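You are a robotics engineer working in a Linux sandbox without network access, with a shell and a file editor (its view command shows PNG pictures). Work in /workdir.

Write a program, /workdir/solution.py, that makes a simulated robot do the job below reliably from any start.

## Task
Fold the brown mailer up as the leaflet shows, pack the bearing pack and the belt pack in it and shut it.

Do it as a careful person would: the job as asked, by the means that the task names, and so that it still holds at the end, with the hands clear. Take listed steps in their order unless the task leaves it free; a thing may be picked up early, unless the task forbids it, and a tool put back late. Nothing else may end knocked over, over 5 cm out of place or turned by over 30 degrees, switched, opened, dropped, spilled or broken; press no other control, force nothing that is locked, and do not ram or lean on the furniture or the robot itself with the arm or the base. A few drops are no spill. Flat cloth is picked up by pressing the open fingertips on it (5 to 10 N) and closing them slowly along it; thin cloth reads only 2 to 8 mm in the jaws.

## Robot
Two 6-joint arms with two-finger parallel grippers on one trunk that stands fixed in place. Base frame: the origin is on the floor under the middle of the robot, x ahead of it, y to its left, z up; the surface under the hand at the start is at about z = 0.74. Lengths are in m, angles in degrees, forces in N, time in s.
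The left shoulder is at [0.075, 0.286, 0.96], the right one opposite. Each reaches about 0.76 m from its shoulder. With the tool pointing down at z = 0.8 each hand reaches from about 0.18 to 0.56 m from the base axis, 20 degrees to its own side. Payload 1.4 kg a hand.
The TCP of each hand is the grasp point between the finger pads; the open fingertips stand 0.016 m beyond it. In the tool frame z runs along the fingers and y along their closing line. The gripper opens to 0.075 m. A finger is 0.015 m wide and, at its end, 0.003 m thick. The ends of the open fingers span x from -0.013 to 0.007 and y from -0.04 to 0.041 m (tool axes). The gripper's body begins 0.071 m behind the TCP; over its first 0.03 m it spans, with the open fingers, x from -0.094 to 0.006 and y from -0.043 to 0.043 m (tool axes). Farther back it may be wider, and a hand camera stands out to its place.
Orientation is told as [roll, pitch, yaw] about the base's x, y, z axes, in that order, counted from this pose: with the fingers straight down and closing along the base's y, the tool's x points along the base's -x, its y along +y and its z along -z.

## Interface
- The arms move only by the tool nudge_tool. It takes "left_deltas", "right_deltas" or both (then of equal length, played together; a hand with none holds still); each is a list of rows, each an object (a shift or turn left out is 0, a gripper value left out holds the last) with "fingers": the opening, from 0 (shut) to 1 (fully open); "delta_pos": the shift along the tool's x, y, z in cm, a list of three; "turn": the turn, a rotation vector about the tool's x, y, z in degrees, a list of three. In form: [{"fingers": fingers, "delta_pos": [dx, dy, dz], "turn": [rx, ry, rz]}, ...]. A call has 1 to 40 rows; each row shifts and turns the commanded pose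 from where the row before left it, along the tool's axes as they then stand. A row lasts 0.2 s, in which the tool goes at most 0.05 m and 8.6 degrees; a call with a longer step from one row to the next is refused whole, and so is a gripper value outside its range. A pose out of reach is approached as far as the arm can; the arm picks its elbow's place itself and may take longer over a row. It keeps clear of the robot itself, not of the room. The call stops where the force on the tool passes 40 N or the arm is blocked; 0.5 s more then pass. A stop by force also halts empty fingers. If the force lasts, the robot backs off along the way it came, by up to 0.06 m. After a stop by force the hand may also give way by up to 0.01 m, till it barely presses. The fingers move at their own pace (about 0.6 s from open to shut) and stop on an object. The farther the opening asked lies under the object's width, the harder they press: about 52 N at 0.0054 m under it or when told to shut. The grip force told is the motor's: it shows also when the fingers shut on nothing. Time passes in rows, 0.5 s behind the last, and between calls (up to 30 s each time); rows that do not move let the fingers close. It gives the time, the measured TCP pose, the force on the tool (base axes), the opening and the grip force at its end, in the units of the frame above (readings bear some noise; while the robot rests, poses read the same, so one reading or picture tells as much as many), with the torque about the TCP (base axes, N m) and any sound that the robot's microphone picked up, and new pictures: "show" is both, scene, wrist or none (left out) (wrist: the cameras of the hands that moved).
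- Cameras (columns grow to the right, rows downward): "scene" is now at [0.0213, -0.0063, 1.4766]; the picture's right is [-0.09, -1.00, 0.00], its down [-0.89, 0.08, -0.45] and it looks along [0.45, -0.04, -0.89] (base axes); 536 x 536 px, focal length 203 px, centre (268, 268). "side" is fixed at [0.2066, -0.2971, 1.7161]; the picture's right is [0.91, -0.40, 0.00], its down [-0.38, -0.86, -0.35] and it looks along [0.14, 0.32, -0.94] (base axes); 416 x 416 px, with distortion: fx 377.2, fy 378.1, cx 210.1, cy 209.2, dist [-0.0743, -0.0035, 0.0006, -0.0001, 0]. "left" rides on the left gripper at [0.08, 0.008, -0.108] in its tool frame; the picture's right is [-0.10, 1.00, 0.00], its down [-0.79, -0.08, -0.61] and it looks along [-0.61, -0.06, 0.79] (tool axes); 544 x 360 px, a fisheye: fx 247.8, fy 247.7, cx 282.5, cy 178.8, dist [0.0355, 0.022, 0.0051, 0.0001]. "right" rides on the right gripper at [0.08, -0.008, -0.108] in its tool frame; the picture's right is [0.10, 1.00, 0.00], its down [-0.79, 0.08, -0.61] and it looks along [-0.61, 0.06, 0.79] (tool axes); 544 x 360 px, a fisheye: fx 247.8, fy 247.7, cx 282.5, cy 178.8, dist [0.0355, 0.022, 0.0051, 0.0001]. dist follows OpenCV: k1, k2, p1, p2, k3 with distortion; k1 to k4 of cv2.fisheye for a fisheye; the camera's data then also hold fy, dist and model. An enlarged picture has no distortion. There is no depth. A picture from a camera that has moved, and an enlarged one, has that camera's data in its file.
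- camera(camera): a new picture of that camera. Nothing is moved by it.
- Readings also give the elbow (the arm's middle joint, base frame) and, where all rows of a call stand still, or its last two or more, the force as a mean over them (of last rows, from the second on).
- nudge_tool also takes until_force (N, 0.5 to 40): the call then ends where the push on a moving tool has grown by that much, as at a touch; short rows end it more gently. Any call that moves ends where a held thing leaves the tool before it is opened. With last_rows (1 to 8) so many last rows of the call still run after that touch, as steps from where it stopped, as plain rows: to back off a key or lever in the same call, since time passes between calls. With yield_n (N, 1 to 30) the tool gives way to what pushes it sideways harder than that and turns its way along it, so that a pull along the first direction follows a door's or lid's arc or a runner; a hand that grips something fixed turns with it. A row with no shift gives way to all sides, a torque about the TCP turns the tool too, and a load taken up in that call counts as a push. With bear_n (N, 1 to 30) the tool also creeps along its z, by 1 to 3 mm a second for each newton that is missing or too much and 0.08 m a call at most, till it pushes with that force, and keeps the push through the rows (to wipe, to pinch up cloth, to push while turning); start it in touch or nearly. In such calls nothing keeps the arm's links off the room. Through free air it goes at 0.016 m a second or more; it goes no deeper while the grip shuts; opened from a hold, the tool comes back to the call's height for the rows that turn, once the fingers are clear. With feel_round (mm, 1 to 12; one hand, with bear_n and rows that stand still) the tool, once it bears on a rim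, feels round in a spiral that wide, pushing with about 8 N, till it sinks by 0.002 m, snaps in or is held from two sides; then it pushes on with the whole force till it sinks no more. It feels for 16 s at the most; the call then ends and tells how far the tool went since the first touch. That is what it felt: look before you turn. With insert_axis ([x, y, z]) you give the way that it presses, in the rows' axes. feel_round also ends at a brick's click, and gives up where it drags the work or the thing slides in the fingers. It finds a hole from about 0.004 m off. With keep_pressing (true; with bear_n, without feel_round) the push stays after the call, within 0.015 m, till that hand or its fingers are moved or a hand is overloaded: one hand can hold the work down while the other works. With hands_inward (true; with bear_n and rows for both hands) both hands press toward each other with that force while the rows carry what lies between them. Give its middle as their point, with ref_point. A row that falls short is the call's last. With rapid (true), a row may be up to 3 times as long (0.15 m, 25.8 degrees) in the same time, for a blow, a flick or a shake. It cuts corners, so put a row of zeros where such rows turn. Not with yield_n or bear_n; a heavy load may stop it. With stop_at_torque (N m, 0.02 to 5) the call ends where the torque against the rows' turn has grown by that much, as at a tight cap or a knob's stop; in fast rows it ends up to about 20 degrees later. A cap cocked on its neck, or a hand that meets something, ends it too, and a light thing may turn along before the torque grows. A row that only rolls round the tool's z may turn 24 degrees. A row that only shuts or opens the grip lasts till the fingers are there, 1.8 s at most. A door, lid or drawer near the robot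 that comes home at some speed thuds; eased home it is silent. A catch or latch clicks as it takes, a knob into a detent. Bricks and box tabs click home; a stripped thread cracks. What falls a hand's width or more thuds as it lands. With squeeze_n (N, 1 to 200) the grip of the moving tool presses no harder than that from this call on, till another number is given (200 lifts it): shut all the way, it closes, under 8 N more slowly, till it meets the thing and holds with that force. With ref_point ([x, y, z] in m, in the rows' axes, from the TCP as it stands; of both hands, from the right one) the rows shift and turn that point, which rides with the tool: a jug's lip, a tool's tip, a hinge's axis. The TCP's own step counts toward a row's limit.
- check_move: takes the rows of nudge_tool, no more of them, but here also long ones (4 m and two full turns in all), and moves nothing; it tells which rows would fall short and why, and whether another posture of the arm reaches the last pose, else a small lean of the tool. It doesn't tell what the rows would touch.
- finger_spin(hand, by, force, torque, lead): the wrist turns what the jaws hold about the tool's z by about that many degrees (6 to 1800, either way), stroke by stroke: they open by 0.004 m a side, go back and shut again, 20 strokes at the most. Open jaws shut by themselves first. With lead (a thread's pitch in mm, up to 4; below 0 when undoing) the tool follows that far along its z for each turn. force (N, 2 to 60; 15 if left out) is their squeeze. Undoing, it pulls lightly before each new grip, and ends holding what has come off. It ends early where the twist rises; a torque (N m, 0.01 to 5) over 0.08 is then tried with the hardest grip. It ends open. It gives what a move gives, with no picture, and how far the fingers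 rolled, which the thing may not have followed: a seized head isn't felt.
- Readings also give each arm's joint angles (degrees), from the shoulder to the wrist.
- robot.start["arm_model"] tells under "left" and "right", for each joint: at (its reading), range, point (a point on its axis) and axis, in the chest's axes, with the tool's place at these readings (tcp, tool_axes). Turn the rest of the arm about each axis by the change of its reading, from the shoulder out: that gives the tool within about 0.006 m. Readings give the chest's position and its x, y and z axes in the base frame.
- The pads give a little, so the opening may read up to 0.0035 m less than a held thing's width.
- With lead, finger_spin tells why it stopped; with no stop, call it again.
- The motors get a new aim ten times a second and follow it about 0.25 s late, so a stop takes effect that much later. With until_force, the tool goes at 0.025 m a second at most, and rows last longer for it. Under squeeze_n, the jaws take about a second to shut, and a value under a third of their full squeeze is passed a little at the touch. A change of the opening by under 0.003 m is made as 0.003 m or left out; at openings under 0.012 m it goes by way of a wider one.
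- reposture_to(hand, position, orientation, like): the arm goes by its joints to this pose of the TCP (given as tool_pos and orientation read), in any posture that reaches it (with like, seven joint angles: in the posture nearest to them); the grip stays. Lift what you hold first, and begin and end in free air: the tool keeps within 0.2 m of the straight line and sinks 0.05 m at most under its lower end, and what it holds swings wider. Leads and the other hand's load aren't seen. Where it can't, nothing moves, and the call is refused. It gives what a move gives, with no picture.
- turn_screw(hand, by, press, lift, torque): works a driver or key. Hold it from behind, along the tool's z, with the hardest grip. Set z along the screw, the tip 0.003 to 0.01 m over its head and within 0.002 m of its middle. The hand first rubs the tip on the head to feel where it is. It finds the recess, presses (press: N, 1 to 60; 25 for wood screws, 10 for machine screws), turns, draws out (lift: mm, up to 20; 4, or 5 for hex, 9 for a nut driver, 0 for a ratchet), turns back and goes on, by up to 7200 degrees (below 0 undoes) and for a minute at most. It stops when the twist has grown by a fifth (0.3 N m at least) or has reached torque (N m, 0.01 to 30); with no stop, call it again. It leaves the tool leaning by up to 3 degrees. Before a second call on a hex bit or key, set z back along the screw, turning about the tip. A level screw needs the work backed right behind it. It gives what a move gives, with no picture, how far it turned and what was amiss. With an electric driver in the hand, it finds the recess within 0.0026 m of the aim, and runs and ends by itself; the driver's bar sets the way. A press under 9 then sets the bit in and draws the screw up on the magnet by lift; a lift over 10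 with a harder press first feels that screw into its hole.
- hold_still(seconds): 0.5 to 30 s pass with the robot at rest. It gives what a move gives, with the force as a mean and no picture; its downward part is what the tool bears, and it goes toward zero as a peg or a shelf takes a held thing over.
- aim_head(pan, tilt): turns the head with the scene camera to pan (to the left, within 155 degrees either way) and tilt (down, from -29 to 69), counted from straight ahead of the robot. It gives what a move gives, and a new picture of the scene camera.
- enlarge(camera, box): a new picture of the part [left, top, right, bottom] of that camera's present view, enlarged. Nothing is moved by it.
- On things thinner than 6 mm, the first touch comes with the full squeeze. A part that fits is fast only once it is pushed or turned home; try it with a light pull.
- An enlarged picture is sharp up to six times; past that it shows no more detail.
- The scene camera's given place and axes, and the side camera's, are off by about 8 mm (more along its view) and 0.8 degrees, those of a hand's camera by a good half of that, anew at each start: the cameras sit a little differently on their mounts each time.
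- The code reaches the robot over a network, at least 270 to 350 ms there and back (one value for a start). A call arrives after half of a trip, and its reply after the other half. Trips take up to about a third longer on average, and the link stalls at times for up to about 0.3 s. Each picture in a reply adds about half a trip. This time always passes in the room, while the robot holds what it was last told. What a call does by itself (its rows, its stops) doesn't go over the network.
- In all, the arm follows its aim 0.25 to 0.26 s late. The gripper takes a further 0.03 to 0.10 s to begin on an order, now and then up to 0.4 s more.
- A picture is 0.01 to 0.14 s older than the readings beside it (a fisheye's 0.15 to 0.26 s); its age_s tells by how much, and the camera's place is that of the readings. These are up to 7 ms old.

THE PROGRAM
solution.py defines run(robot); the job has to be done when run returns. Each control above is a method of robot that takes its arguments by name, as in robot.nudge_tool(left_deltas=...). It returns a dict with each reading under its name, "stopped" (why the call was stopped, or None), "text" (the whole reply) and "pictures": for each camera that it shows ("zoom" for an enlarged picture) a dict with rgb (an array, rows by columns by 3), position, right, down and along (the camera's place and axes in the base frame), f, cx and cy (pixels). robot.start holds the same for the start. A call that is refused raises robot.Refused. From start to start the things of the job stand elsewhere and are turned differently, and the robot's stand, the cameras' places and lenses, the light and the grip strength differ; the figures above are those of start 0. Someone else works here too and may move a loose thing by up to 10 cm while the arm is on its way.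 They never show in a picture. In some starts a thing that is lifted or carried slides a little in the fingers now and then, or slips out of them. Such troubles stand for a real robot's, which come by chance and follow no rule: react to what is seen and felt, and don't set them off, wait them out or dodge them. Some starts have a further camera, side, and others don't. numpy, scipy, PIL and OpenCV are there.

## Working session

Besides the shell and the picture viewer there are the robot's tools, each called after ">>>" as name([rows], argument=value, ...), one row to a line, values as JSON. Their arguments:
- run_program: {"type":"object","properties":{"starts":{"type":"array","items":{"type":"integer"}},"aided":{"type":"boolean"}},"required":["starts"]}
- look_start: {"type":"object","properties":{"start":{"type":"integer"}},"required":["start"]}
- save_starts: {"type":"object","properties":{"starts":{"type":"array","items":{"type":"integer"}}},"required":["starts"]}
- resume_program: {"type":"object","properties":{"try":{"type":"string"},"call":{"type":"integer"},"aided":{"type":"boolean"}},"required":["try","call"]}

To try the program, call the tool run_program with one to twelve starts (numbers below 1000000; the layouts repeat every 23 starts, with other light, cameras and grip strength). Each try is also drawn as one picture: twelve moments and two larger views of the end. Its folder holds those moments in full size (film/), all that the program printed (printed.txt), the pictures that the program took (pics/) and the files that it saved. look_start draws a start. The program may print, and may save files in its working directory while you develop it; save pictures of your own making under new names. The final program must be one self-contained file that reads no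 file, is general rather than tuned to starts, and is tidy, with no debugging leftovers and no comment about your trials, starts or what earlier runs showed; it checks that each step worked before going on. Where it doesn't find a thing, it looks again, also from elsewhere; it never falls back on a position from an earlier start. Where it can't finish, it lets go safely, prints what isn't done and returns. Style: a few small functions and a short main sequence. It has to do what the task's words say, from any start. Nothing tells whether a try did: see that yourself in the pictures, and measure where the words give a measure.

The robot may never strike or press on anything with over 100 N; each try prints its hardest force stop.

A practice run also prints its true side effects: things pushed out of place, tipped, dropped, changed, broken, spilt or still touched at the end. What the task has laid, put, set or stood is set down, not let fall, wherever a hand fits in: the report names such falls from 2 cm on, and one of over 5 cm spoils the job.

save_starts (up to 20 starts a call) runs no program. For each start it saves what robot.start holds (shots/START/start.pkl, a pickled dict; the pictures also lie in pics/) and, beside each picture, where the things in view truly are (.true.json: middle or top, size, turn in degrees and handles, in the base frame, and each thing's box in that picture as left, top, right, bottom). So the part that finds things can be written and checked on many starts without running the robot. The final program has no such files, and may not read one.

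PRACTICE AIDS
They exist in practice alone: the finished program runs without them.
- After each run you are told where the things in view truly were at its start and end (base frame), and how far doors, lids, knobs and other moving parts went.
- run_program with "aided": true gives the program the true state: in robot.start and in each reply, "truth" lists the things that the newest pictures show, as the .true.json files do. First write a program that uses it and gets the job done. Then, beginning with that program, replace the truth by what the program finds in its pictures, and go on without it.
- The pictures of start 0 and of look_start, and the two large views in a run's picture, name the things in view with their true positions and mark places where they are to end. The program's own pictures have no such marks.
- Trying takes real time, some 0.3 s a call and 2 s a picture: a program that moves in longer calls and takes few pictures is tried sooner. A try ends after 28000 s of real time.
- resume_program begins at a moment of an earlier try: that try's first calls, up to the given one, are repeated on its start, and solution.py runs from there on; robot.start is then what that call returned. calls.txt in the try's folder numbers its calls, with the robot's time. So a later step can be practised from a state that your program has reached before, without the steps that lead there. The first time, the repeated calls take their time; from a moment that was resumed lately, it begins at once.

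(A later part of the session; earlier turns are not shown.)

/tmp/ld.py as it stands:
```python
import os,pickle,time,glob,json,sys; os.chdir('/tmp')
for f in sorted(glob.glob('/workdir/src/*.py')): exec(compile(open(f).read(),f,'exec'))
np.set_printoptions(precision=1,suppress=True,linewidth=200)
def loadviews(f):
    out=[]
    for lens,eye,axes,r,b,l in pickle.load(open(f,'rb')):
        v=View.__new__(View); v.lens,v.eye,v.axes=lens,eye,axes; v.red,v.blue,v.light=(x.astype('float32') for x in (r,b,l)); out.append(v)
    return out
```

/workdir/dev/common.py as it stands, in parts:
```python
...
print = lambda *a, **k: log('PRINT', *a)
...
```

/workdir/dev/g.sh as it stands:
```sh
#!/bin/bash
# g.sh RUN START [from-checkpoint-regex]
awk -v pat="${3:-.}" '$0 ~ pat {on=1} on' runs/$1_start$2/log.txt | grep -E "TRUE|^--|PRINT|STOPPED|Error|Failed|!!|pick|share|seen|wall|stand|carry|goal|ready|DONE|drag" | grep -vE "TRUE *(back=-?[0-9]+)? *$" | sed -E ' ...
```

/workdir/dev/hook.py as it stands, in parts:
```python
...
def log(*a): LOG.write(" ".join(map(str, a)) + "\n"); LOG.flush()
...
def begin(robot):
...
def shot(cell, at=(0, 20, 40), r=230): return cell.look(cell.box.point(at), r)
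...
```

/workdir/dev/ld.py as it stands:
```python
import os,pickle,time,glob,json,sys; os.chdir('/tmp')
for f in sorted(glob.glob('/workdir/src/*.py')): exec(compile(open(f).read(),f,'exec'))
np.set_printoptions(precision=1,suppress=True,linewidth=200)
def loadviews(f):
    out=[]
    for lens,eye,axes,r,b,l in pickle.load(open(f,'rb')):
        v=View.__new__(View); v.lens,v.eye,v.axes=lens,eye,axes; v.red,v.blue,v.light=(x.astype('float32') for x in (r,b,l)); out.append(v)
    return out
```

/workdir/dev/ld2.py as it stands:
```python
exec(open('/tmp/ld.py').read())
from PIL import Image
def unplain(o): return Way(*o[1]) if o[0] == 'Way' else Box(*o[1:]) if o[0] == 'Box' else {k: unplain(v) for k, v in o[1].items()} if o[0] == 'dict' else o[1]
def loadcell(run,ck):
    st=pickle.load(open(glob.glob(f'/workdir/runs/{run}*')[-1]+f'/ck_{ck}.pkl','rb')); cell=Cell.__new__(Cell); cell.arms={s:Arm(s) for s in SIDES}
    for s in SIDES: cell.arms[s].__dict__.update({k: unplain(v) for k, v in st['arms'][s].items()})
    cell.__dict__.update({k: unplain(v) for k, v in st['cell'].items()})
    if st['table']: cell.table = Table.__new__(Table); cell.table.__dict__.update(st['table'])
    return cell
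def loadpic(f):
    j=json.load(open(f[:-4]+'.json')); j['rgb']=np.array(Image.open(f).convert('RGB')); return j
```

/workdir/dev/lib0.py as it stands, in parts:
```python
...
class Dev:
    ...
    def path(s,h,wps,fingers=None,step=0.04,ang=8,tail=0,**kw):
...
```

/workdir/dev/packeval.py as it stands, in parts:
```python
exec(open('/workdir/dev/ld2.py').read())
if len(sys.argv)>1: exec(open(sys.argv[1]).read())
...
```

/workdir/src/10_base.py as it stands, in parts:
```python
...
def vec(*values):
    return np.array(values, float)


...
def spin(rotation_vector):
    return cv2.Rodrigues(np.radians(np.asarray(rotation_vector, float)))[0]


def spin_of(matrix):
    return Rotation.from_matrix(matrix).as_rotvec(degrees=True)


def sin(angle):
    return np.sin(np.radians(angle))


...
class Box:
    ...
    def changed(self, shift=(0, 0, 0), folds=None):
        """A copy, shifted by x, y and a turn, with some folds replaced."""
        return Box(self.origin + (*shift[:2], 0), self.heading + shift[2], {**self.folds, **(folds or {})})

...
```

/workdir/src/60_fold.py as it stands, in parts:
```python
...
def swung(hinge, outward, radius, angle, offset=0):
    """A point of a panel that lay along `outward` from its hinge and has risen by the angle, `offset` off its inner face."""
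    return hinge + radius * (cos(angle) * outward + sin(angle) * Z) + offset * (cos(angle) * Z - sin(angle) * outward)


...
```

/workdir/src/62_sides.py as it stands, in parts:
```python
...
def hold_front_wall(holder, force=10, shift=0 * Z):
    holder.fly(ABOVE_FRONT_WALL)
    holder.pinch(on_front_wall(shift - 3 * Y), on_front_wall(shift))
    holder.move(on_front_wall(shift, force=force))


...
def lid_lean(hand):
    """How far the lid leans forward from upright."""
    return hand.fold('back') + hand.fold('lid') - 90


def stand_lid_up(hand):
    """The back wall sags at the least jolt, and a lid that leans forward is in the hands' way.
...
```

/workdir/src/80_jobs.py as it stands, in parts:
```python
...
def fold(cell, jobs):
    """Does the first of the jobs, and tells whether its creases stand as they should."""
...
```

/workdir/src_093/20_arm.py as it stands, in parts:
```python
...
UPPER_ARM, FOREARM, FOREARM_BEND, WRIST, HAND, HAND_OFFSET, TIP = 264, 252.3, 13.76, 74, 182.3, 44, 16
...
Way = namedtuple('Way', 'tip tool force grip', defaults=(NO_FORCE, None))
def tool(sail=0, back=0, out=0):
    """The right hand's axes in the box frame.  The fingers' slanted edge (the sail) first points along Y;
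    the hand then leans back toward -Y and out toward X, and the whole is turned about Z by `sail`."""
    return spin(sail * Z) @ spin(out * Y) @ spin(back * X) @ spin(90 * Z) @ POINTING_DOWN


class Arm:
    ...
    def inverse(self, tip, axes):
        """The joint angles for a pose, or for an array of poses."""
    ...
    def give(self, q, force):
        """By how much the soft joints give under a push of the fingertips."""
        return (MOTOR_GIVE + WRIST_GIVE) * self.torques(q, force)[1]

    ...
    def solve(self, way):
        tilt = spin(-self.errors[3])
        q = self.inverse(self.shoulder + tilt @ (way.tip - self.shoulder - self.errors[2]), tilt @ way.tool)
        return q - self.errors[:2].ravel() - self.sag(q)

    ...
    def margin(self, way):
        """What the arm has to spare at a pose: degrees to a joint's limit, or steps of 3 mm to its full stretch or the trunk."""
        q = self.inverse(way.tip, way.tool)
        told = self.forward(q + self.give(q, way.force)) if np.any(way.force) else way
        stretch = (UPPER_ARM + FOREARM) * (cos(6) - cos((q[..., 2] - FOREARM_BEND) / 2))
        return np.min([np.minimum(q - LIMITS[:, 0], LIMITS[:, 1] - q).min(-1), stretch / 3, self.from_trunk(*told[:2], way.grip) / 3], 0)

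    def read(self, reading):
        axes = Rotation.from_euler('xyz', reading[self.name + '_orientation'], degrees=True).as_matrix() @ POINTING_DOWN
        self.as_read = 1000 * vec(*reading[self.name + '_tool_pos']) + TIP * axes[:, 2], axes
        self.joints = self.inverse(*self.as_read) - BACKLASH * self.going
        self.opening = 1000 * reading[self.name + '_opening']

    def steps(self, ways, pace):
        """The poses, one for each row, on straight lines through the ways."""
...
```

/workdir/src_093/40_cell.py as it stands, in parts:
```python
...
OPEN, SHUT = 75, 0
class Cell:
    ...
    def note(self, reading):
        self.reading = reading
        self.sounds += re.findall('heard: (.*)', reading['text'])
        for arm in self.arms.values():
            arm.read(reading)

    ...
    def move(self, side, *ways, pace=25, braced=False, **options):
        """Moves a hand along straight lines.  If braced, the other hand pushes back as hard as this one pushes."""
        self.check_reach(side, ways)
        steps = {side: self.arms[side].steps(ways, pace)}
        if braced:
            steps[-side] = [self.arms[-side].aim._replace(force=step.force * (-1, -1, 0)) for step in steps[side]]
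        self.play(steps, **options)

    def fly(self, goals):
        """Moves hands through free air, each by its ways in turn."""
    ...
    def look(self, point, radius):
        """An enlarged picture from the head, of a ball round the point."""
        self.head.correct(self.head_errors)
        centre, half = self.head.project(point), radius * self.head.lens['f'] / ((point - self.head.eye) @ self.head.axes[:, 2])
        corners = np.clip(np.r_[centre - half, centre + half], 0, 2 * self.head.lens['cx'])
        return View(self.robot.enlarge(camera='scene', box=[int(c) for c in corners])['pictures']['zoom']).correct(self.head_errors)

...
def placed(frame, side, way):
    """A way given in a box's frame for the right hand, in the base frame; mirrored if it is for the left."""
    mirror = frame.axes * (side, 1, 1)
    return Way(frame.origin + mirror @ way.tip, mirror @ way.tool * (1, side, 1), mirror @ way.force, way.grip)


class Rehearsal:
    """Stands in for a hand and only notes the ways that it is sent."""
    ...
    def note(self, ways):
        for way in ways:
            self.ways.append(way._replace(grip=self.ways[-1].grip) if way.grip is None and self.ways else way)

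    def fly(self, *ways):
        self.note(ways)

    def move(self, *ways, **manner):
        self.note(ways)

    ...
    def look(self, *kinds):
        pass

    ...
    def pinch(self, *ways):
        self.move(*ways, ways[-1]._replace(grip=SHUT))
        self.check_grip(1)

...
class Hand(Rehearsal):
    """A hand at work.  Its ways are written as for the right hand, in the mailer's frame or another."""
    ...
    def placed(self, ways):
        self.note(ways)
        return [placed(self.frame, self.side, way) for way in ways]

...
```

```bash
cd /workdir; W=170 dev/g.sh 094 74 "fold two ears" | head -70; cat src/62_sides.py
```

```text
-- fold two ears in fold_ears 1 12
 [155] TRUE [0.396, -0.037, 0.742] 0.0 tilt 0 back=85 front=92
 seen [382.5 -41.6 745.6] -0.7 lid=9 back=85
 stand lid up 85 9
 !! 159 None ["right hand out of reach, approached as far as the arm can: row 1 (row 1: the arm can't take that pose from this posture; short by 0.0 m and 5.0 degrees)"]
PRINT fold two ears in: a move was cut short: out of reach
 !! 161 stopped in row 2 (left hand): the force on the tool passed its limit at 40 N (the readings are from after the stop); the commanded pose is now the measured one []
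 [164] TRUE [0.394, -0.018, 0.741] -9.0 tilt 0 frontEL=-17
 seen [379.5 -22.5 745.6] -8.8 lid=-1 frontER=-19 backER=-20
 goal [396.4 -41.2 745.6] -0 2
 carry
 [171] TRUE [0.402, -0.028, 0.741] 0.0 tilt 0 front=79
 seen [388.1 -32.7 745.6] 0.0 
-- fold two ears in fold_ears 1 13
 [175] TRUE [0.401, -0.03, 0.742] 1.0 tilt 0 back=81 front=91 lid=-0
 seen [387.6 -35.2 745.6] 0.4 lid=-13 back=82
 [188] TRUE front=79 backER=88 frontER=89
 seen [387.3 -34.4 745.6] 0.3 lid=-1 back=76 frontER=90 backER=90
-- fold two ears in fold_ears -1 12
 [192] TRUE [0.395, -0.029, 0.742] 1.0 tilt 0 back=76 front=92 backEL=-24
 seen [380.8 -33.7 745.6] 0.9 lid=-1 back=75
 [205] TRUE [0.394, -0.03, 0.741] 1.0 tilt 0 front=80 frontEL=88
 seen [380.2 -33.9 745.6] 1.1 back=69 frontEL=88 backEL=85
 goal [406.6 -1.3 745.6] -0 9
 carry
 [212] TRUE [0.417, 0.004, 0.741] 0.0 tilt 0 
 seen [403.3 -1.2 745.6] -0.2 back=74 frontEL=93
-- lift a side flap lift_side_flap 1 12
 [216] TRUE [0.412, 0.004, 0.742] 1.0 tilt 0 back=74 front=92 backEL=83
 seen [397.8 -1.4 745.6] 0.4 
 [225] TRUE [0.417, 0.009, 0.741] 1.0 tilt 0 innerR=1 outerR=32 rimR=1
 seen [403.1 4.7 745.6] 0.8 outerR=35
-- roll a side wall in roll_side_wall 1 11
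 [230] TRUE [0.415, 0.007, 0.742] 1.0 tilt 0 back=76
 seen [400.7 2.5 745.6] 1.1 lid=-14 back=80 outerR=33 rimR=-0 innerR=1
 stand lid up 80 -14
 !! 234 None ["right hand out of reach, approached as far as the arm can: row 1 (row 1: the arm can't take that pose from this posture; short by 0.0 m and 6.0 degrees)"]
PRINT roll a side wall in: a move was cut short: out of reach
 !! 236 stopped in row 2 (left hand): the force on the tool passed its limit at 40 N (the readings are from after the stop); the commanded pose is now the measured one []
 [239] TRUE [0.406, 0.054, 0.741] -14.0 tilt 0 front=77 frontEL=69 outerR=30
 seen [391.8 48.7 745.6] -14.3 lid=1 back=86 outerR=32 rimR=-8 innerR=8
 goal [406.8 38.7 745.6] -0 8
 carry
 [248] TRUE [0.414, 0.052, 0.741] 0.0 tilt 0 front=80
 seen [400.3 46.6 745.6] -0.1 frontEL=75
-- roll a side wall in roll_side_wall 1 9
 [253] TRUE [0.412, 0.05, 0.742] 1.0 tilt 0 back=82 front=91
 seen [398.1 44.4 745.6] 0.4 lid=-21 back=83 outerR=31 rimR=-5 innerR=6
 stand lid up 83 -21
 !! 257 None ["right hand out of reach, approached as far as the arm can: row 1 (row 1: the arm can't take that pose from this posture; short by 0.0 m and 6.0 degrees)"]
PRINT roll a side wall in: a move was cut short: out of reach
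 [262] TRUE [0.394, 0.07, 0.741] 0.0 tilt 0 front=76 lid=-1 tuck=1
 seen [380.4 62.3 745.6] -0.5 lid=-2 back=89 frontEL=64 backER=91 backEL=79 outerR=30 rimR=-21 innerR=29
 goal [406.8 38.7 745.6] -0 8
 carry
 [269] TRUE [0.412, 0.053, 0.742] 1.0 tilt 0 front=80 outerR=29
 seen [398.3 47.3 745.6] 0.4 back=84 frontEL=71 backER=86 backEL=84 rimR=-4 innerR=6
-- roll a side wall in roll_side_wall 1 9
 [274] TRUE [0.407, 0.053, 0.742] 1.0 tilt 0 back=83 front=92
 seen [393.4 47.6 745.6] 1.2 lid=-0 back=83 outerR=29 rimR=-3 innerR=5
 stand lid up 83 -0
 !! 278 None ["right hand out of reach, approached as far as the arm can: row 1 (row 1: the arm can't take that pose from this posture; short by 0.0 m and 5.0 degrees)"]
PRINT roll a side wall in: a move was cut short: out of reach
 !! 280 stopped in row 2 (left hand): the force on the tool passed its limit at 40 N (the readings are from after the stop); the commanded pose is now the measured one []
 [283] TRUE [0.388, 0.093, 0.741] -7.0 tilt 0 front=76 tuck=0
 seen [374. 87.4 745.6] -7.6 front=76 outerR=30 rimR=-9 innerR=7
 goal [406.8 38.7 745.6] -0 8
 carry
 [292] TRUE [0.413, 0.053, 0.741] 1.0 tilt 0 front=80 outerR=28
 seen [399. 48. 745.6] 0.5 rimR=-1 innerR=2
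def on_front_wall(shift=(0, 0, 0), grip=None, force=0):
    return Way(vec(38, -53, 34.5) + shift, tool(90, 38, 1), -force * Z, grip)


ABOVE_FRONT_WALL = on_front_wall((14, 0, 74), 62)


def hold_front_wall(holder, force=10, shift=0 * Z):
    holder.fly(ABOVE_FRONT_WALL)
    holder.pinch(on_front_wall(shift - 3 * Y), on_front_wall(shift))
    holder.move(on_front_wall(shift, force=force))


def release_front_wall(holder, shift=0 * Z):
    holder.move(on_front_wall(shift), on_front_wall(shift, 62), on_front_wall(shift), ABOVE_FRONT_WALL)
    holder.park()


def push_ear(hand, end, start, over, reach, axes_at):
    """Sweeps the shut fingers round the hinge of the front (-1) or the back (+1) ear."""
    def behind(angle, radius=reach, out=0, force=0):
        wall = 85 if end < 0 else 80
        up, inward = swung(0, end * Y, 1, wall), swung(0, end * Y, 0, wall, 1)
        along, push = cos(angle) * X + sin(angle) * inward, cos(angle) * inward - sin(angle) * X
        return Way(vec(85 + out, end * 52.5, 1.5 + out / 3) + 22 * up + radius * along - 4 * push, axes_at(angle), force * push, SHUT)

    rest = 0.6 * over - 25
    hand.fly(behind(start, 52, 75))
    hand.move(behind(start, 52, 30), behind(start, 52),
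              *[behind(angle, force=np.interp(angle, (10, 70, 130, 168), (0, 1.4, 1.6, 2.4))) for angle in np.linspace(start + 10, over, 18)])
    hand.move(*[behind(angle) for angle in np.linspace(over, rest, 7)], behind(rest, out=75))


def lid_lean(hand):
    """How far the lid leans forward from upright."""
    return hand.fold('back') + hand.fold('lid') - 90


def stand_lid_up(hand):
    """The back wall sags at the least jolt, and a lid that leans forward is in the hands' way.
    Both are set right by pinching the lid and its wing from the side."""
    def astride(x, grip, pull=0, down=0, wall=96, lean=-9):
        return Way(swung(vec(x, 52.5 - 56 * sin(lean), 57), Y, 58, wall), spin(-9 * X) @ tool(90, 48), vec(0, -pull, -down), grip)

    now = {'wall': np.clip(hand.fold('back'), 70, 90), 'lean': np.clip(lid_lean(hand), -20, 15)}
    hand.fly(astride(160, OPEN, **now))
    hand.pinch(astride(54, OPEN, **now))
    hand.move(astride(54, SHUT, 0, 4, **now), astride(54, SHUT, 3, 7), astride(54, SHUT, 3, 7), astride(54, SHUT, 0.7, 3), pace=10)
    hand.move(astride(54, 58, 0.7, 3), astride(54, 58), astride(170, 58))
    hand.assume({'back': 87, 'lid': -2})


def fold_ears(hand, holder):
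    """The ears are folded far over, so that they rest square: one that sticks out is lifted by the side flap, and its wall with it."""
    hold_front_wall(holder, 13)
    hand.look('back', 'lid')
    if hand.fold('lid') > 3 or hand.fold('back') < 68:
        stand_lid_up(hand)
    slipped_off_before = hand.fold('back ear') != 0
    push_ear(hand, 1, -72, 100, 25 if slipped_off_before else 31, lambda angle: tool(0, np.interp(angle, (-20, 80), (0, 32)), 45))
    push_ear(hand, 1, 15, 166, 33, lambda angle: tool(90, np.interp(angle, (60, 130), (36, 27)), -32))
    push_ear(hand, -1, -65, 150, 33, lambda angle: tool(90, 35, np.interp(angle, (100, 140), (-15, -3))))
    hand.park()
    release_front_wall(holder)


def pushing(point, out, grip=SHUT, force=NO_FORCE):
    """The pad that lies toward the box's middle at a point."""
    return with_pad(point, tool(0, np.interp(point[0], (130, 185), (35, 15)), out), -X, force, grip)


def under_side_flap(angle, force=0):
    return pushing(swung(vec(88.2, -18, 1.5), X, np.interp(angle, (40, 90), (96, 84)), angle, -3), np.interp(angle, (40, 90), (45, 25)), SHUT, swung(0, X, 0, angle, force))


def over_side_flap(angle):
    return pushing(swung(vec(88, -18, 60), X, np.interp(angle, (90, 180), (26, 46)), angle, -3), np.interp(angle, (90, 150), (25, 12)),
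                   np.interp(angle, (90, 135), (SHUT, OPEN)), swung(0, X, 0, angle, np.interp(angle, (90, 110), (1.5, 3))))


ABOVE_SIDE_FLAP = pushing(vec(225, -18, 115), 45)
SIDE_FLAP = 'outer', 'rim', 'inner'
DOWN_THE_INNER_WALL = pushing(vec(45, -17, 44), 10, 58, -2 * Z), pushing(vec(48, -15, 38), 8, 48, -Z), pushing(vec(54, -13, 30), 5, 39)


def lift_side_flap(hand, holder):
    """The holder lifts the mailer, so that a finger gets under the flap and can bend it up."""
    hold_front_wall(holder, 0)
    hand.look()
    hand.fly(pushing(vec(245, -20, 40), 45))
    holder.move(on_front_wall(32 * Z))
    hand.move(pushing(vec(228, -20, 7), 45), pushing(vec(188, -20, 7), 45), under_side_flap(15))
    holder.move(*[on_front_wall(force=force) for force in (0, 0, 10)], pace=12)
    hand.move(*[under_side_flap(angle, 1) for angle in range(20, 81, 10)], *[under_side_flap(angle) for angle in range(70, 19, -10)],
              pushing(vec(245, -20, 40), 45), ABOVE_SIDE_FLAP)
    hand.park()
    release_front_wall(holder)


def pinch_side_wall(hand):
    """Holds the rolled wall ever more tightly and strokes it down, till its tabs click.  The hand has just room between the front wall and the lid."""
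    def astride(height, grip, force=NO_FORCE):
        return Way(vec(min(90 - grip / 2, 85), np.interp(height, (20, 36, 70), (-7, -12, -22)), height), tool(0, 35), force, grip)

    hand.move(astride(29, 30))
    for grip, force in ((12, 4), (10, 6), (8, 8)):
        hand.move(astride(35, 22), astride(36, 22), astride(36, grip), astride(36, grip, X))
        hand.move(astride(33, grip, vec(1.5, 0, -3)), astride(22, grip, vec(1.5, 0, -force)), astride(22, grip, vec(1.5, 0, -force)), pace=5)
        hand.move(astride(22, 15, -3 * Z), astride(22, 15), astride(22, 26))
        if hand.heard('click'):
            break
    hand.move(astride(30, 36), astride(70, 36), astride(100, 36))


def roll_flat_flap(hand):
    hand.move(pushing(vec(225, -18, 20), 45), under_side_flap(10),
              *[under_side_flap(angle, np.interp(angle, (20, 70), (0, 1))) for angle in range(20, 81, 10)],
              *[over_side_flap(angle) for angle in range(90, 196, 7)], *DOWN_THE_INNER_WALL, braced=True)


def roll_curled_flap(hand, holder=None):
    """A flap that has sprung back: one finger raises the outer wall and keeps it up,
    while the other presses the rim level and strokes the inner wall down."""
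    def behind(angle, radius=47, out=45, grip=OPEN, push=0, down=0):
        return with_pad(swung(vec(88.2, -8 - radius / 5, 1.5), X, radius, angle, -2), tool(0, np.interp(out, (45, 58), (35, 17)), out), X,
                        swung(0, X, 0, angle, push) - down * Z, grip)

    hand.move(behind(30, 90), *[behind(angle, push=(angle - 30) / 40) for angle in range(30, 91, 10)], behind(90, 47, 58, 60, 2), braced=True)
    hand.move(behind(90, 47, 58, 34, 2), *[behind(90, 28, 58, 34, 2 + down / 8, down) for down in (0, 20, 20, 0)], behind(90, 47, 45, 34, 2), pace=10, braced=True)
    hand.move(behind(90, 45, 25, 34, 2, 1), behind(90, 34, 15, 34, 0.5, 3), behind(90, 24, 5, 31, 0, 2), pace=10, braced=True)


def roll_side_wall(hand, holder):
    """Leads the side flap up and over the ears, and pinches it together.  The tabs cannot go home while the back wall
    leans out, which the flap may bring about when it is first rolled; so it may take a second go."""
    hold_front_wall(holder)
    hand.fly(ABOVE_SIDE_FLAP)
    hand.look('back', 'lid', *SIDE_FLAP)
    for _ in range(2):
        if not hand.frame.is_settled('back') or lid_lean(hand) > 3:
            stand_lid_up(hand)
            hand.fly(ABOVE_SIDE_FLAP)
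        if not hand.heard('click'):
            (roll_curled_flap if hand.fold('rim') + hand.fold('inner') > 50 else roll_flat_flap)(hand)
            pinch_side_wall(hand)
        if hand.heard('click'):
            hand.assume(LATCHED)
            break
        hand.fly(ABOVE_SIDE_FLAP)
        hand.look('back', 'lid', *SIDE_FLAP)
    hand.park()
    release_front_wall(holder)
```

```bash
cd /workdir; awk '/^15[5-9] |^16[0-3] |!! 15[5-9]|!! 16[0-3]|^23[1-7] |!! 23[1-7]/' runs/094_start74/log.txt | cut -c1-330; cat > /tmp/t.py <<'E'
exec(open('/workdir/dev/ld2.py').read())
print([os.path.basename(f) for f in sorted(glob.glob('/workdir/runs/094_start74/ck_pre7*'))])
cell=loadcell('094_start74',os.path.basename(sorted(glob.glob('/workdir/runs/094_start74/ck_pre7*'))[0])[3:-4])
r=Rehearsal(1,cell.box.changed(folds={'back':85,'lid':9})); stand_lid_up(r); a=cell.arms[1]; print(a.errors)
for w in r.ways:
    p=placed(cell.box,1,w); q=a.solve(p); print(w.tip,w.force,w.grip,q,a.give(q,p.force),round(float(a.margin(p)),1))
E
python3 /tmp/t.py
```

```text
156 420s r aim [160.  53. 115.] err [ 1.8 -1.7 -3.7] F [-3. -7.  1.] o 75.1 
157 423s r aim [ 54.  53. 115.] err [-2.2  3.4 -3.2] F [0. 9. 0.] o 2.2 g 59
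158 425s r aim [ 54.  55. 115.] err [-0.7 -1.3 -7.8] F [ 2. -7.  2.] o 2.2 g 59
  !! 159 None ["right hand out of reach, approached as far as the arm can: row 1 (row 1: the arm can't take that pose from this posture; short by 0.0 m and 5.0 degrees)"]
160 431s r aim [157.  71. 202.] err [  4.4 -13.6 -18.8] F [-2. -9. -3.] o 74.5 
  !! 161 stopped in row 2 (left hand): the force on the tool passed its limit at 40 N (the readings are from after the stop); the commanded pose is now the measured one []
231 655s r aim [160.  82. 114.] err [-2.  -3.3 -0.4] F [ -0. -11.  -0.] o 75.1 
232 657s r aim [ 54.  82. 114.] err [-1.3 -1.5 -2.7] F [  2. -12.  -0.] o 1.9 g 59
233 660s r aim [ 54.  55. 115.] err [-1.2  1.2 -0.7] F [-1.  7.  4.] o 1.9 g 59
  !! 234 None ["right hand out of reach, approached as far as the arm can: row 1 (row 1: the arm can't take that pose from this posture; short by 0.0 m and 6.0 degrees)"]
235 666s r aim [157.  72. 207.] err [  9.2 -16.1 -14.3] F [ -2. -10.  -2.] o 75.1 
  !! 236 stopped in row 2 (left hand): the force on the tool passed its limit at 40 N (the readings are from after the stop); the commanded pose is now the measured one []
['ck_pre7_151.pkl', 'ck_pre7_171.pkl']
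[[ 0.1  0.9 -0.6]
 [ 5.5  1.2  0.1]
 [ 4.  -1.5 -5.4]
 [ 0.2 -1.6  0.1]
 [ 4.5  3.1 -1.4]
 [-0.2 -0.1 -0.1]]
[160.   53.6 114.8] [0. 0. 0.] 75 [ -1.1  35.9  88.7  60.7  40.8 -90.4] [0. 0. 0. 0. 0. 0.] 22.1
[ 54.   53.6 114.8] [0. 0. 0.] 75 [ 13.8  34.2  91.4  42.6  40.2 -68.1] [0. 0. 0. 0. 0. 0.] 35.8
[ 54.   53.6 114.8] [0. 0. 0.] 0 [ 13.8  34.2  91.4  42.6  40.2 -68.1] [0. 0. 0. 0. 0. 0.] 35.8
[ 54.   53.6 114.8] [ 0.  0. -4.] 0 [ 13.8  34.2  91.4  42.6  40.2 -68.1] [ 0.   1.6  1.2  0.8  3.1 -0.1] 35.8
[ 54.   55.2 114.7] [ 0. -3. -7.] 0 [ 13.7  34.5  90.9  42.9  40.2 -68.2] [0.6 3.  3.2 5.9 4.1 0.7] 35.3
[ 54.   55.2 114.7] [ 0. -3. -7.] 0 [ 13.7  34.5  90.9  42.9  40.2 -68.2] [0.6 3.  3.2 5.9 4.1 0.7] 35.3
[ 54.   55.2 114.7] [ 0.  -0.7 -3. ] 0 [ 13.7  34.5  90.9  42.9  40.2 -68.2] [0.1 1.2 1.2 1.6 2.  0.1] 35.3
[ 54.   55.2 114.7] [ 0.  -0.7 -3. ] 58 [ 13.7  34.5  90.9  42.9  40.2 -68.2] [0.1 1.2 1.2 1.6 2.  0.1] 35.3
[ 54.   55.2 114.7] [0. 0. 0.] 58 [ 13.7  34.5  90.9  42.9  40.2 -68.2] [0. 0. 0. 0. 0. 0.] 35.3
[170.   55.2 114.7] [0. 0. 0.] 58 [ -2.5  36.7  87.4  62.7  41.1 -92.5] [0. 0. 0. 0. 0. 0.] 20.1
```

```bash
cd /workdir; sed -n '/checkpoint pre7_151/,/^  \[164\]/p' runs/094_start74/log.txt | cut -c1-250; sed -n '/^15[5-9] /p;/^16[0-3] /p' runs/094_start74/calls.txt | cut -c1-200; grep -n "class \|def " dev/harness.py 2>/dev/null | head -30; ls dev
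```

```text
== checkpoint pre7_151 call 151 t 405
152 410s l aim [-52. -53. 108.] err [-2.1 -1.9 -0.5] F [-5. -5. -0.] o 62.1 
153 413s l aim [-38. -53.  34.] err [-6.9 -1.2 -3. ] F [-2. -4.  2.] o 2.4 g 59
154 415s l aim [-38. -53.  34.] err [-6.9 -7.1 -6.6] F [ 2. -0. 18.] o 2.4 g 58
  [155] TRUE [0.396, -0.037, 0.742] 0.0 tilt 0 back=85 front=92
  seen [382.5 -41.6 745.6] -0.7 lid=9 back=85
  stand lid up 85 9
156 420s r aim [160.  53. 115.] err [ 1.8 -1.7 -3.7] F [-3. -7.  1.] o 75.1 
157 423s r aim [ 54.  53. 115.] err [-2.2  3.4 -3.2] F [0. 9. 0.] o 2.2 g 59
158 425s r aim [ 54.  55. 115.] err [-0.7 -1.3 -7.8] F [ 2. -7.  2.] o 2.2 g 59
  !! 159 None ["right hand out of reach, approached as far as the arm can: row 1 (row 1: the arm can't take that pose from this posture; short by 0.0 m and 5.0 degrees)"]
PRINT fold two ears in: a move was cut short: out of reach
160 431s r aim [157.  71. 202.] err [  4.4 -13.6 -18.8] F [-2. -9. -3.] o 74.5 
  !! 161 stopped in row 2 (left hand): the force on the tool passed its limit at 40 N (the readings are from after the stop); the commanded pose is now the measured one []
  [164] TRUE [0.394, -0.018, 0.741] -9.0 tilt 0 frontEL=-17
155 415.6 s enlarge
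156 420.5 s nudge_tool
157 423.2 s nudge_tool
158 425.4 s nudge_tool
159 427.7 s nudge_tool
160 431.0 s nudge_tool
161 432.2 s nudge_tool
162 433.8 s reposture_to
163 435.3 s reposture_to
a.py
cal.py
clr.py
common.py
e1.py
e2.py
e3.py
e4.py
f.py
g.sh
hook.py
jump.py
kin.py
l.sh
ld.py
ld2.py
lib0.py
lib1.py
m.py
mk.py
model.py
packeval.py
packset.py
pic.py
pk.py
plan.py
probe.py
sheet.py
sub.py
tb.py
vis.py
win.py
x.py
```

```bash
cd /workdir; grep -c "can't take that pose" runs/09*/log.txt runs/08*/log.txt | grep -v ":0"; grep -h "can't take that pose" runs/0[789]*/log.txt | cut -c1-200 | head; cat dev/hook.py; cat dev/mk.py; cat dev/f.py
```

```text
runs/094_start74/log.txt:5
runs/089_start28/log.txt:3
  !! 300 None ["right hand out of reach, approached as far as the arm can: row 1 (row 1: the arm can't take that pose from this posture; short by 0.0 m and 4.0 degrees)"]
  !! 318 None ["right hand out of reach, approached as far as the arm can: row 1 (row 1: the arm can't take that pose from this posture; short by 0.0 m and 4.0 degrees)"]
  !! 336 None ["right hand out of reach, approached as far as the arm can: row 1 (row 1: the arm can't take that pose from this posture; short by 0.0 m and 5.0 degrees)"]
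  !! 159 None ["right hand out of reach, approached as far as the arm can: row 1 (row 1: the arm can't take that pose from this posture; short by 0.0 m and 5.0 degrees)"]
  !! 234 None ["right hand out of reach, approached as far as the arm can: row 1 (row 1: the arm can't take that pose from this posture; short by 0.0 m and 6.0 degrees)"]
  !! 257 None ["right hand out of reach, approached as far as the arm can: row 1 (row 1: the arm can't take that pose from this posture; short by 0.0 m and 6.0 degrees)"]
  !! 278 None ["right hand out of reach, approached as far as the arm can: row 1 (row 1: the arm can't take that pose from this posture; short by 0.0 m and 5.0 degrees)"]
  !! 301 None ["right hand out of reach, approached as far as the arm can: row 1 (row 1: the arm can't take that pose from this posture; short by 0.0 m and 5.0 degrees)"]
# ================================================================ dev harness
import pickle, base64, time
np.set_printoptions(precision=1, suppress=True, linewidth=220)
LOG = open('log.txt', 'w')
def log(*a): LOG.write(" ".join(map(str, a)) + "\n"); LOG.flush()
SHORT = {'front wall': 'front', 'back wall': 'back', 'tuck flap': 'tuck', 'lid': 'lid'}
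for _s, _n in ((1, 'right'), (-1, 'left')):
    SHORT.update({f'{_n} {a}': (b, _s) for a, b in (('front ear', 'front ear'), ('back ear', 'back ear'), ('lid wing', 'wing'), ('outer wall', 'outer'), ('wall top', 'rim'), ('inner wall', 'inner'))})
def nm(k): return k if isinstance(k, str) else k[0].replace(' ear', 'E') + 'RL'[k[1] < 0]
class Spy:
    def __init__(s, robot, n=0): s.r = robot; s.start = robot.start; s.Refused = robot.Refused; s.n = n; s.folds = {}; s.things = {}; s.cell = None; s.t = 0; s.pics = []; s.shown = {}
    def __getattr__(s, k):
        def call(**kw):
            if s.t > CAP and k != 'enlarge': raise TimeoutError('cap')
            r = getattr(s.r, k)(**kw); s.n += 1; s.t = r.get('t', s.t)
            ex = [l for l in r['text'].split('\n') if re.search('sound|short|heard|click|thud|slip|left the', l)]
            if ex or r['stopped']: log('  !!', s.n, r['stopped'], ex)
            t = r.get('truth')
            if t and r.get('pictures'):
                now = {}
                for e in (t['things'] if isinstance(t, dict) else t):
                    n = e['name'].replace('brown mailer ', ''); s.things[n] = e
                    if n in SHORT: now[SHORT[n]] = e['now']
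                was = dict(s.shown); s.shown.update({k: v for k, v in now.items() if abs(v - was.get(k, 0)) > 0.9}); s.folds.update(now); m = s.things.get('brown mailer')
                if m: log(f'  [{s.n}] TRUE', *(pose if (pose := (m['centre'], m['yaw'] + 90, 'tilt', m['tilt'])) != s.__dict__.get('pose') and not setattr(s, 'pose', pose) else ()), ' '.join(f'{nm(k)}={v:.0f}' for k, v in sorted(now.items(), key=str) if abs(v - was.get(k, 0)) > 0.9 or k in ("back",)))
                s.pics.append((s.n, dict(s.folds), now, copy.deepcopy({k: v for k, v in s.things.items() if k not in SHORT})))
            return r
        return call
_play = Cell.play
def play(self, steps, **kw):
    _play(self, steps, **kw)
    if VERBOSE:
        for side in steps:
            if self.arms[side].aim.tip[2] > 925 and self.arms[side].aim.tip[0] < 230: continue
            a = self.arms[side]; b = self.box or Box((0, 0, 740), 90); t = a.pose()[0]
            log(f'{self.robot.n} {self.robot.t:.0f}s {a.name[0]} aim', b.local(a.aim.tip).round(0), 'err', (t - a.aim.tip) @ b.axes, 'F', (vec(*self.reading[a.name + '_force']) @ b.axes).round(0), f'o {a.opening:.1f}', f'g {self.reading[a.name + "_grasp_force"]:.0f}' * (a.opening > 1 and self.reading[a.name + "_grasp_force"] > 3))
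Cell.play = play
VERBOSE = True; CAP = 1600
def cheat(cell): cell.box = cell.box.changed(folds={k: v for k, v in cell.robot.folds.items() if abs(v) > 2.5})
def plain(o):
    if isinstance(o, Way): return ('Way', tuple(o))
    if isinstance(o, Box): return ('Box', o.origin, o.heading, o.folds)
    if isinstance(o, dict): return ('dict', {k: plain(v) for k, v in o.items()})
    return ('raw', o)
def unplain(o): return Way(*o[1]) if o[0] == 'Way' else Box(*o[1:]) if o[0] == 'Box' else {k: unplain(v) for k, v in o[1].items()} if o[0] == 'dict' else o[1]
def save(cell, name):
    st = dict(n=cell.robot.n, arms={s: {k: plain(v) for k, v in a.__dict__.items()} for s, a in cell.arms.items()}, head=(cell.head.lens, cell.head.told),
              cell={k: plain(v) for k, v in cell.__dict__.items() if k not in ('robot', 'reading', 'arms', 'head', 'sightings', 'table')},
              table=cell.table and cell.table.__dict__, folds=cell.robot.folds)
    pickle.dump(st, open(f'ck_{name}.pkl', 'wb')); pickle.dump(cell.robot.pics, open('truths.pkl', 'wb')); log(f'== checkpoint {name} call {cell.robot.n} t {cell.robot.t:.0f}')
def begin(robot):
    if STATE is None or robot.start.get('t', 9) < 1: return Cell(Spy(robot))
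    import zlib
    st = pickle.loads(zlib.decompress(base64.b64decode(STATE))); cell = Cell.__new__(Cell); cell.robot = Spy(robot, st['n']); cell.robot.folds = st['folds']; cell.reading = robot.start; cell.sightings = []; cell.sounds = []
    cell.arms = {s: Arm(s) for s in SIDES}
    for s in SIDES: cell.arms[s].__dict__.update({k: unplain(v) for k, v in st['arms'][s].items()})
    cell.__dict__.update({k: unplain(v) for k, v in st['cell'].items()})
    cell.box.folds = {k: v for k, v in cell.box.folds.items() if abs(v) > 2.5 or k == 'lid'}; cell.box.heading = wrap(cell.box.heading)
    cell.head = View.__new__(View); cell.head.lens, cell.head.told = st['head']; cell.head.arm = None
    cell.table = None
    if st['table']: cell.table = Table.__new__(Table); cell.table.__dict__.update(st['table'])
    return cell
def shot(cell, at=(0, 20, 40), r=230): return cell.look(cell.box.point(at), r)
_track = Cell.track
def track(self, *names, **kw):
    was = self.box.folds; _track(self, *names, **kw); b = self.box
    log('  seen', b.origin, f'{b.heading:.1f}', ' '.join(f'{nm(k)}={v:.0f}' for k, v in b.folds.items() if k in names or abs(v - was.get(k, 0)) > 4))
Cell.track = track
"""python3 dev/mk.py experiment.py [RUN checkpoint] -> solution.py (dev build)"""
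import sys,glob,base64,zlib,pickle
src=''.join(open(f).read() for f in sorted(glob.glob('/workdir/src/*.py')))
state='None'
if len(sys.argv)>2:
    run=glob.glob(f'/workdir/runs/{sys.argv[2]}*')[-1]; raw=open(f'{run}/ck_{sys.argv[3]}.pkl','rb').read()
    state=repr(base64.b64encode(zlib.compress(raw)).decode()); print('resume',run.split('/')[-1],'call',pickle.loads(raw)['n'])
out=src+open('/workdir/dev/hook.py').read()+f'\nSTATE = {state}\n'+open('/workdir/dev/common.py').read()+open(sys.argv[1]).read()
compile(out,'solution.py','exec'); open('/workdir/solution.py','w').write(out)
if len(sys.argv)>2:
    import os,types,traceback; os.chdir('/tmp'); g={}; exec(compile(out,'solution.py','exec'),g)
    import numpy as np,itertools; BP=np.array(list(itertools.product((-90,6),(-57,57),(-86,-112)))+list(itertools.product((72,104),(-22,22),(-110,-145)))); lowest=[99]
    worst=[99,None]; said=[]
    def play(self,steps,**kw):
        for s,st in steps.items():
            a=self.arms[s]
            for w in st:
                m=a.margin(w)
                low=(w.tip+BP@w.tool.T)[:,2].min()-740
                if low<lowest[0]: lowest[:]=round(low),a.name,self.box.local(w.tip).round()
                if m<worst[0]: worst[:]=m,(a.name,self.box.local(w.tip).round())
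            a.aim=st[-1]; a.joints=a.solve(a.aim)
            g_=[w.grip for w in st if w.grip is not None]
            if g_: a.opening=g_[-1]
    def check(self,side,ways):
        for w in ways:
            m=self.arms[side].margin(w)
            if m<2 and not said.append(1) and len(said)<5: print('UNREACHABLE',self.arms[side].name,self.box.local(w.tip).round(),self.arms[side].solve(w).round(), 'line',[f.lineno for f in traceback.extract_stack() if f.filename=='solution.py'])
    C=g['Cell']; C.play=play; C.check_reach=check; C.look=C.overview=C.track=C.look_from_hand=lambda *a,**k:None; g['drag_toward']=lambda c,goal:setattr(c,'box',Box_(goal.origin,goal.heading,c.box.folds)); Box_=g['Box']; g['find_packs']=g['look_for_pack']=lambda *a:True; flip=itertools.cycle((False,True)); g['is_packed']=lambda *a:next(flip); g['save']=g['J']=g['check_hold']=lambda *a,**k:None; g['Arm'].learn_lag=g['Hand'].check_grip=lambda *a:None
    try: g['run'](types.SimpleNamespace(start={},Refused=Exception))
    except Exception: print('DRY:',traceback.format_exc()[-500:])
    print('dry run: worst margin %.0f'%worst[0],worst[1],'lowest body',lowest)
PEEK |= {'shut_lid', 'roll_flat_flap', 'roll_curled_flap', 'fold_back_wall'}
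def run(robot): full(begin(robot))
```

```bash
cd /workdir; grep -B5 -A1 "can't take that pose" runs/089_start28/log.txt | cut -c1-170 | head -16; grep -B3 "can't take that pose" runs/094_start74/log.txt | cut -c1-130 | tail -14
```

```text
297 767s r aim [ 54.  55. 107.] err [  0.4  -4.4 -10.9] F [1. 3. 2.] o 2.1 g 58
  [298] TRUE [0.431, -0.061, 0.742] 2.0 tilt 0 back=90 lid=-4
  seen [414.7 -66.4 742.1] 1.4 
299 770s r aim [ 56.  67. 106.] err [  0.3  -3.1 -12. ] F [-4. -9.  6.] o 2.1 g 58
PRINT fold the tuck flap: the left hand cannot reach its work
  !! 300 None ["right hand out of reach, approached as far as the arm can: row 1 (row 1: the arm can't take that pose from this posture; short by 0.0 m and 4.0 degrees)"]
  [303] TRUE [0.392, -0.082, 0.741] -24.0 tilt 0 back=90 lid=1
--
315 804s r aim [ 54.  53. 107.] err [  1.8  -4.1 -11. ] F [3. 5. 2.] o 2.1 g 59
  [316] TRUE [0.433, -0.068, 0.742] 0.0 tilt 0 back=90 lid=-2
  seen [417.  -72.7 742.1] 0.1 
317 808s r aim [ 55.  67. 106.] err [  1.2  -2.1 -11.5] F [-3. -8.  5.] o 2.1 g 59
PRINT fold the tuck flap: the left hand cannot reach its work
  !! 318 None ["right hand out of reach, approached as far as the arm can: row 1 (row 1: the arm can't take that pose from this posture; short by 0.0 m and 4.0 degrees)"]
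  [321] TRUE [0.395, -0.085, 0.741] -24.0 tilt 0 back=90 lid=1 wingR=1
--
254 714s r aim [160.  78. 115.] err [-0.4 -2.5  0.3] F [ -0. -11.  -1.] o 75.1 
255 717s r aim [ 54.  78. 115.] err [-0.  -2.  -0.6] F [ 4. -6.  1.] o 1.9 g 58
256 720s r aim [ 54.  55. 115.] err [-0.1  1.   0.5] F [-1.  7.  5.] o 1.9 g 59
  !! 257 None ["right hand out of reach, approached as far as the arm can: row 1 (row 1: the arm can't take that pose from this po
--
275 772s r aim [160.  66. 115.] err [-1.5 -2.5 -1.7] F [ 0. -9.  0.] o 74.8 
276 774s r aim [ 54.  66. 115.] err [ 2.   1.4 -1.4] F [ 4. -9. -0.] o 1.9 g 59
277 777s r aim [ 54.  55. 115.] err [ 1.8  1.6 -1.1] F [-2. 10.  4.] o 1.9 g 59
  !! 278 None ["right hand out of reach, approached as far as the arm can: row 1 (row 1: the arm can't take that pose from this po
--
298 828s r aim [160.  66. 115.] err [-1.4 -2.6 -1.9] F [ 0. -9. -1.] o 75.1 
299 830s r aim [ 54.  66. 115.] err [ 0.4  1.4 -2.9] F [  4. -10.  -0.] o 1.9 g 59
300 833s r aim [ 54.  55. 115.] err [ 0.2  1.8 -2.5] F [-2.  9.  2.] o 1.9 g 59
  !! 301 None ["right hand out of reach, approached as far as the arm can: row 1 (row 1: the arm can't take that pose from this po
```

```bash
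cd /workdir; cat > dev/x.py <<'E'
def run(robot):
    cell = begin(robot); hand, holder = Hand(cell, 1), Hand(cell, -1); a = cell.arms[1]
    hold_front_wall(holder, 13); hand.look('back', 'lid')
    def astride(x, grip, pull=0, down=0, wall=96, lean=-9):
        return Way(swung(vec(x, 52.5 - 56 * sin(lean), 57), Y, 58, wall), spin(-9 * X) @ tool(90, 48), vec(0, -pull, -down), grip)
    now = {'wall': np.clip(hand.fold('back'), 70, 90), 'lean': np.clip(lid_lean(hand), -20, 15)}
    hand.fly(astride(160, OPEN, **now)); hand.pinch(astride(54, OPEN, **now))
    hand.move(astride(54, SHUT, 0, 4, **now), astride(54, SHUT, 3, 7), astride(54, SHUT, 3, 7), astride(54, SHUT, 0.7, 3), pace=10)
    log(cell.reading['right_joint angles'], a.inverse(a.command[0] + TIP * a.command[1][:, 2], a.command[1]))
    rows = [r for r, _ in a.rows(a.steps([placed(cell.box, 1, w) for w in (astride(54, 58, 0.7, 3), astride(54, 58), astride(170, 58))], 25))]
    log(rows[:2])
    for name, rr in (('as is', rows), ('zero', [{'delta_pos': [0, 0, 0]}]), ('open', [{'fingers': 0.77}]), ('open small', [{'fingers': 0.3}]), ('shift', [{'fingers': 0.77, 'delta_pos': [0, 0, -0.1]}]), ('skip', rows[1:])):
        log(name, cell.robot.check_move(right_deltas=rr)['text'][:500])
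    r = cell.robot.nudge_tool(right_deltas=rows); log(r['text']); cell.note(r)
    log('cmd', a.command[0], 'read', a.as_read[0] - TIP * a.as_read[1][:, 2], spin_of(a.command[1].T @ a.as_read[1]))
    r = cell.robot.nudge_tool(right_deltas=[{'delta_pos': [0, 0, -2]}] * 3); log(r['text']); cell.note(r)
    log('read', a.as_read[0] - TIP * a.as_read[1][:, 2] + 60 * a.as_read[1][:, 2], spin_of(a.command[1].T @ a.as_read[1]))
    shot(cell)
E
python3 dev/mk.py dev/x.py 094_start74 pre7_151 2>&1 | tail -3
```

```text
KeyError: 'right_joint angles'

dry run: worst margin 19 ('right', array([ 255., -147.,  184.])) lowest body [62, 'left', array([-38., -56.,  34.])]
```

>>> resume_program(try="094_start74", call=151, aided=true)

```text
start 74: the program ran to its end; ended at 431 s after 16 calls; force stops 0; side effects: spares box front is still touched; picture: runs/095_start74/film.png
truly, at the start (base frame, m): brown mailer middle [0.385, -0.031, 0.741], turned -153.0 degrees; bearing pack middle [0.26, 0.203, 0.748], turned 159.0 degrees; brown mailer inside top [0.386, -0.034, 0.743], turned -153.0 degrees; belt pack middle [0.399, -0.426, 0.748], turned 91.0 degrees; brown mailer right lid wing middle [0.371, -0.219, 0.741], turned to 0.0 degrees (shut 90.0, open 0.0); brown mailer right back ear middle [0.325, -0.151, 0.741], turned to 0.0 degrees (shut 90.0, open 0.0); brown mailer right front ear middle [0.252, -0.008, 0.741], turned to -0.0 degrees (shut 90.0, open 0.0); brown mailer front wall middle [0.348, 0.042, 0.741], turned to 0.0 degrees (shut 90.0, open 0.0); brown mailer lid middle [0.458, -0.175, 0.741], turned to -0.0 degrees (shut 90.0, open 0.0); brown mailer tuck flap middle [0.492, -0.242, 0.741], turned to -0.0 degrees (shut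 90.0, open 0.0); brown mailer back wall middle [0.422, -0.103, 0.741], turned to -0.0 degrees (shut 90.0, open 0.0); brown mailer right outer wall middle [0.28, -0.084, 0.741], turned to -0.0 degrees (shut 90.0, open 0.0); brown mailer right wall top middle [0.251, -0.099, 0.741], turned to 0.0 degrees (shut 90.0, open 0.0); brown mailer right inner wall middle [0.223, -0.113, 0.741], turned to 0.0 degrees (shut 90.0, open 0.0); brown mailer left front ear middle [0.445, 0.09, 0.741], turned to -0.0 degrees (shut 90.0, open 0.0); brown mailer left lid wing middle [0.546, -0.13, 0.741], turned to 0.0 degrees (shut 90.0, open 0.0)
truly, at the end (base frame, m): brown mailer middle [0.398, -0.037, 0.742], turned -90.0 degrees; bearing pack middle [0.272, 0.332, 0.748], turned 119.0 degrees; brown mailer inside top [0.402, -0.037, 0.743], turned -90.0 degrees; belt pack middle [0.399, -0.426, 0.748], turned 91.0 degrees; brown mailer right lid wing middle [0.453, -0.135, 0.851], turned to -0.0 degrees (shut 90.0, open 0.0); brown mailer front wall middle [0.346, -0.036, 0.77], turned to 91.4 degrees (shut 90.0, open 0.0); brown mailer left front ear middle [0.339, 0.07, 0.769], turned to -18.6 degrees (shut 90.0, open 0.0); brown mailer left outer wall middle [0.398, 0.081, 0.742], turned to 0.2 degrees (shut 90.0, open 0.0); brown mailer right back ear middle [0.458, -0.143, 0.769], turned to -19.4 degrees (shut 90.0, open 0.0); brown mailer lid middle [0.453, -0.037, 0.851], turned to -1.8 degrees (shut 90.0, open 0.0); brown mailer back wall middle [0.451, -0.037, 0.771], turned to 89.2 degrees (shut 90.0, open 0.0); brown mailer left wall top middle [0.399, 0.113, 0.742], turned to -0.6 degrees (shut 90.0, open 0.0); brown mailer tuck flap middle [0.457, -0.037, 0.927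], turned to -0.8 degrees (shut 90.0, open 0.0); brown mailer left back ear middle [0.461, 0.069, 0.769], turned to -25.6 degrees (shut 90.0, open 0.0); brown mailer left lid wing middle [0.454, 0.061, 0.851], turned to -0.8 degrees (shut 90.0, open 0.0); brown mailer right outer wall middle [0.398, -0.154, 0.742], turned to 0.2 degrees (shut 90.0, open 0.0)
truly, parts that move: brown mailer right lid wing turns from 90 (shut) to 0 (open) degrees: 0 at the start, 0 to 0.6 on the way, -0 at the end; brown mailer right back ear turns from 90 (shut) to 0 (open) degrees: 0 at the start, -38.3 to 0.2 on the way, -19.4 at the end; brown mailer right front ear turns from 90 (shut) to 0 (open) degrees: -0 at the start, -26.7 to -0 on the way, -18.5 at the end; brown mailer front wall turns from 90 (shut) to 0 (open) degrees: 0 at the start, 0 to 147.1 on the way, 91.4 at the end; brown mailer lid turns from 90 (shut) to 0 (open) degrees: -0 at the start, -13.6 to 24.2 on the way, -1.8 at the end; brown mailer tuck flap turns from 90 (shut) to 0 (open) degrees: -0 at the start, -0.8 to 0.9 on the way, -0.8 at the end; brown mailer back wall turns from 90 (shut) to 0 (open) degrees: -0 at the start, -0 to 152.2 on the way, 89.2 at the end; brown mailer right outer wall turns from 90 (shut) to 0 (open) degrees: -0 at the start, -0.1 to 0.9 on the way, 0.2 at the end
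```

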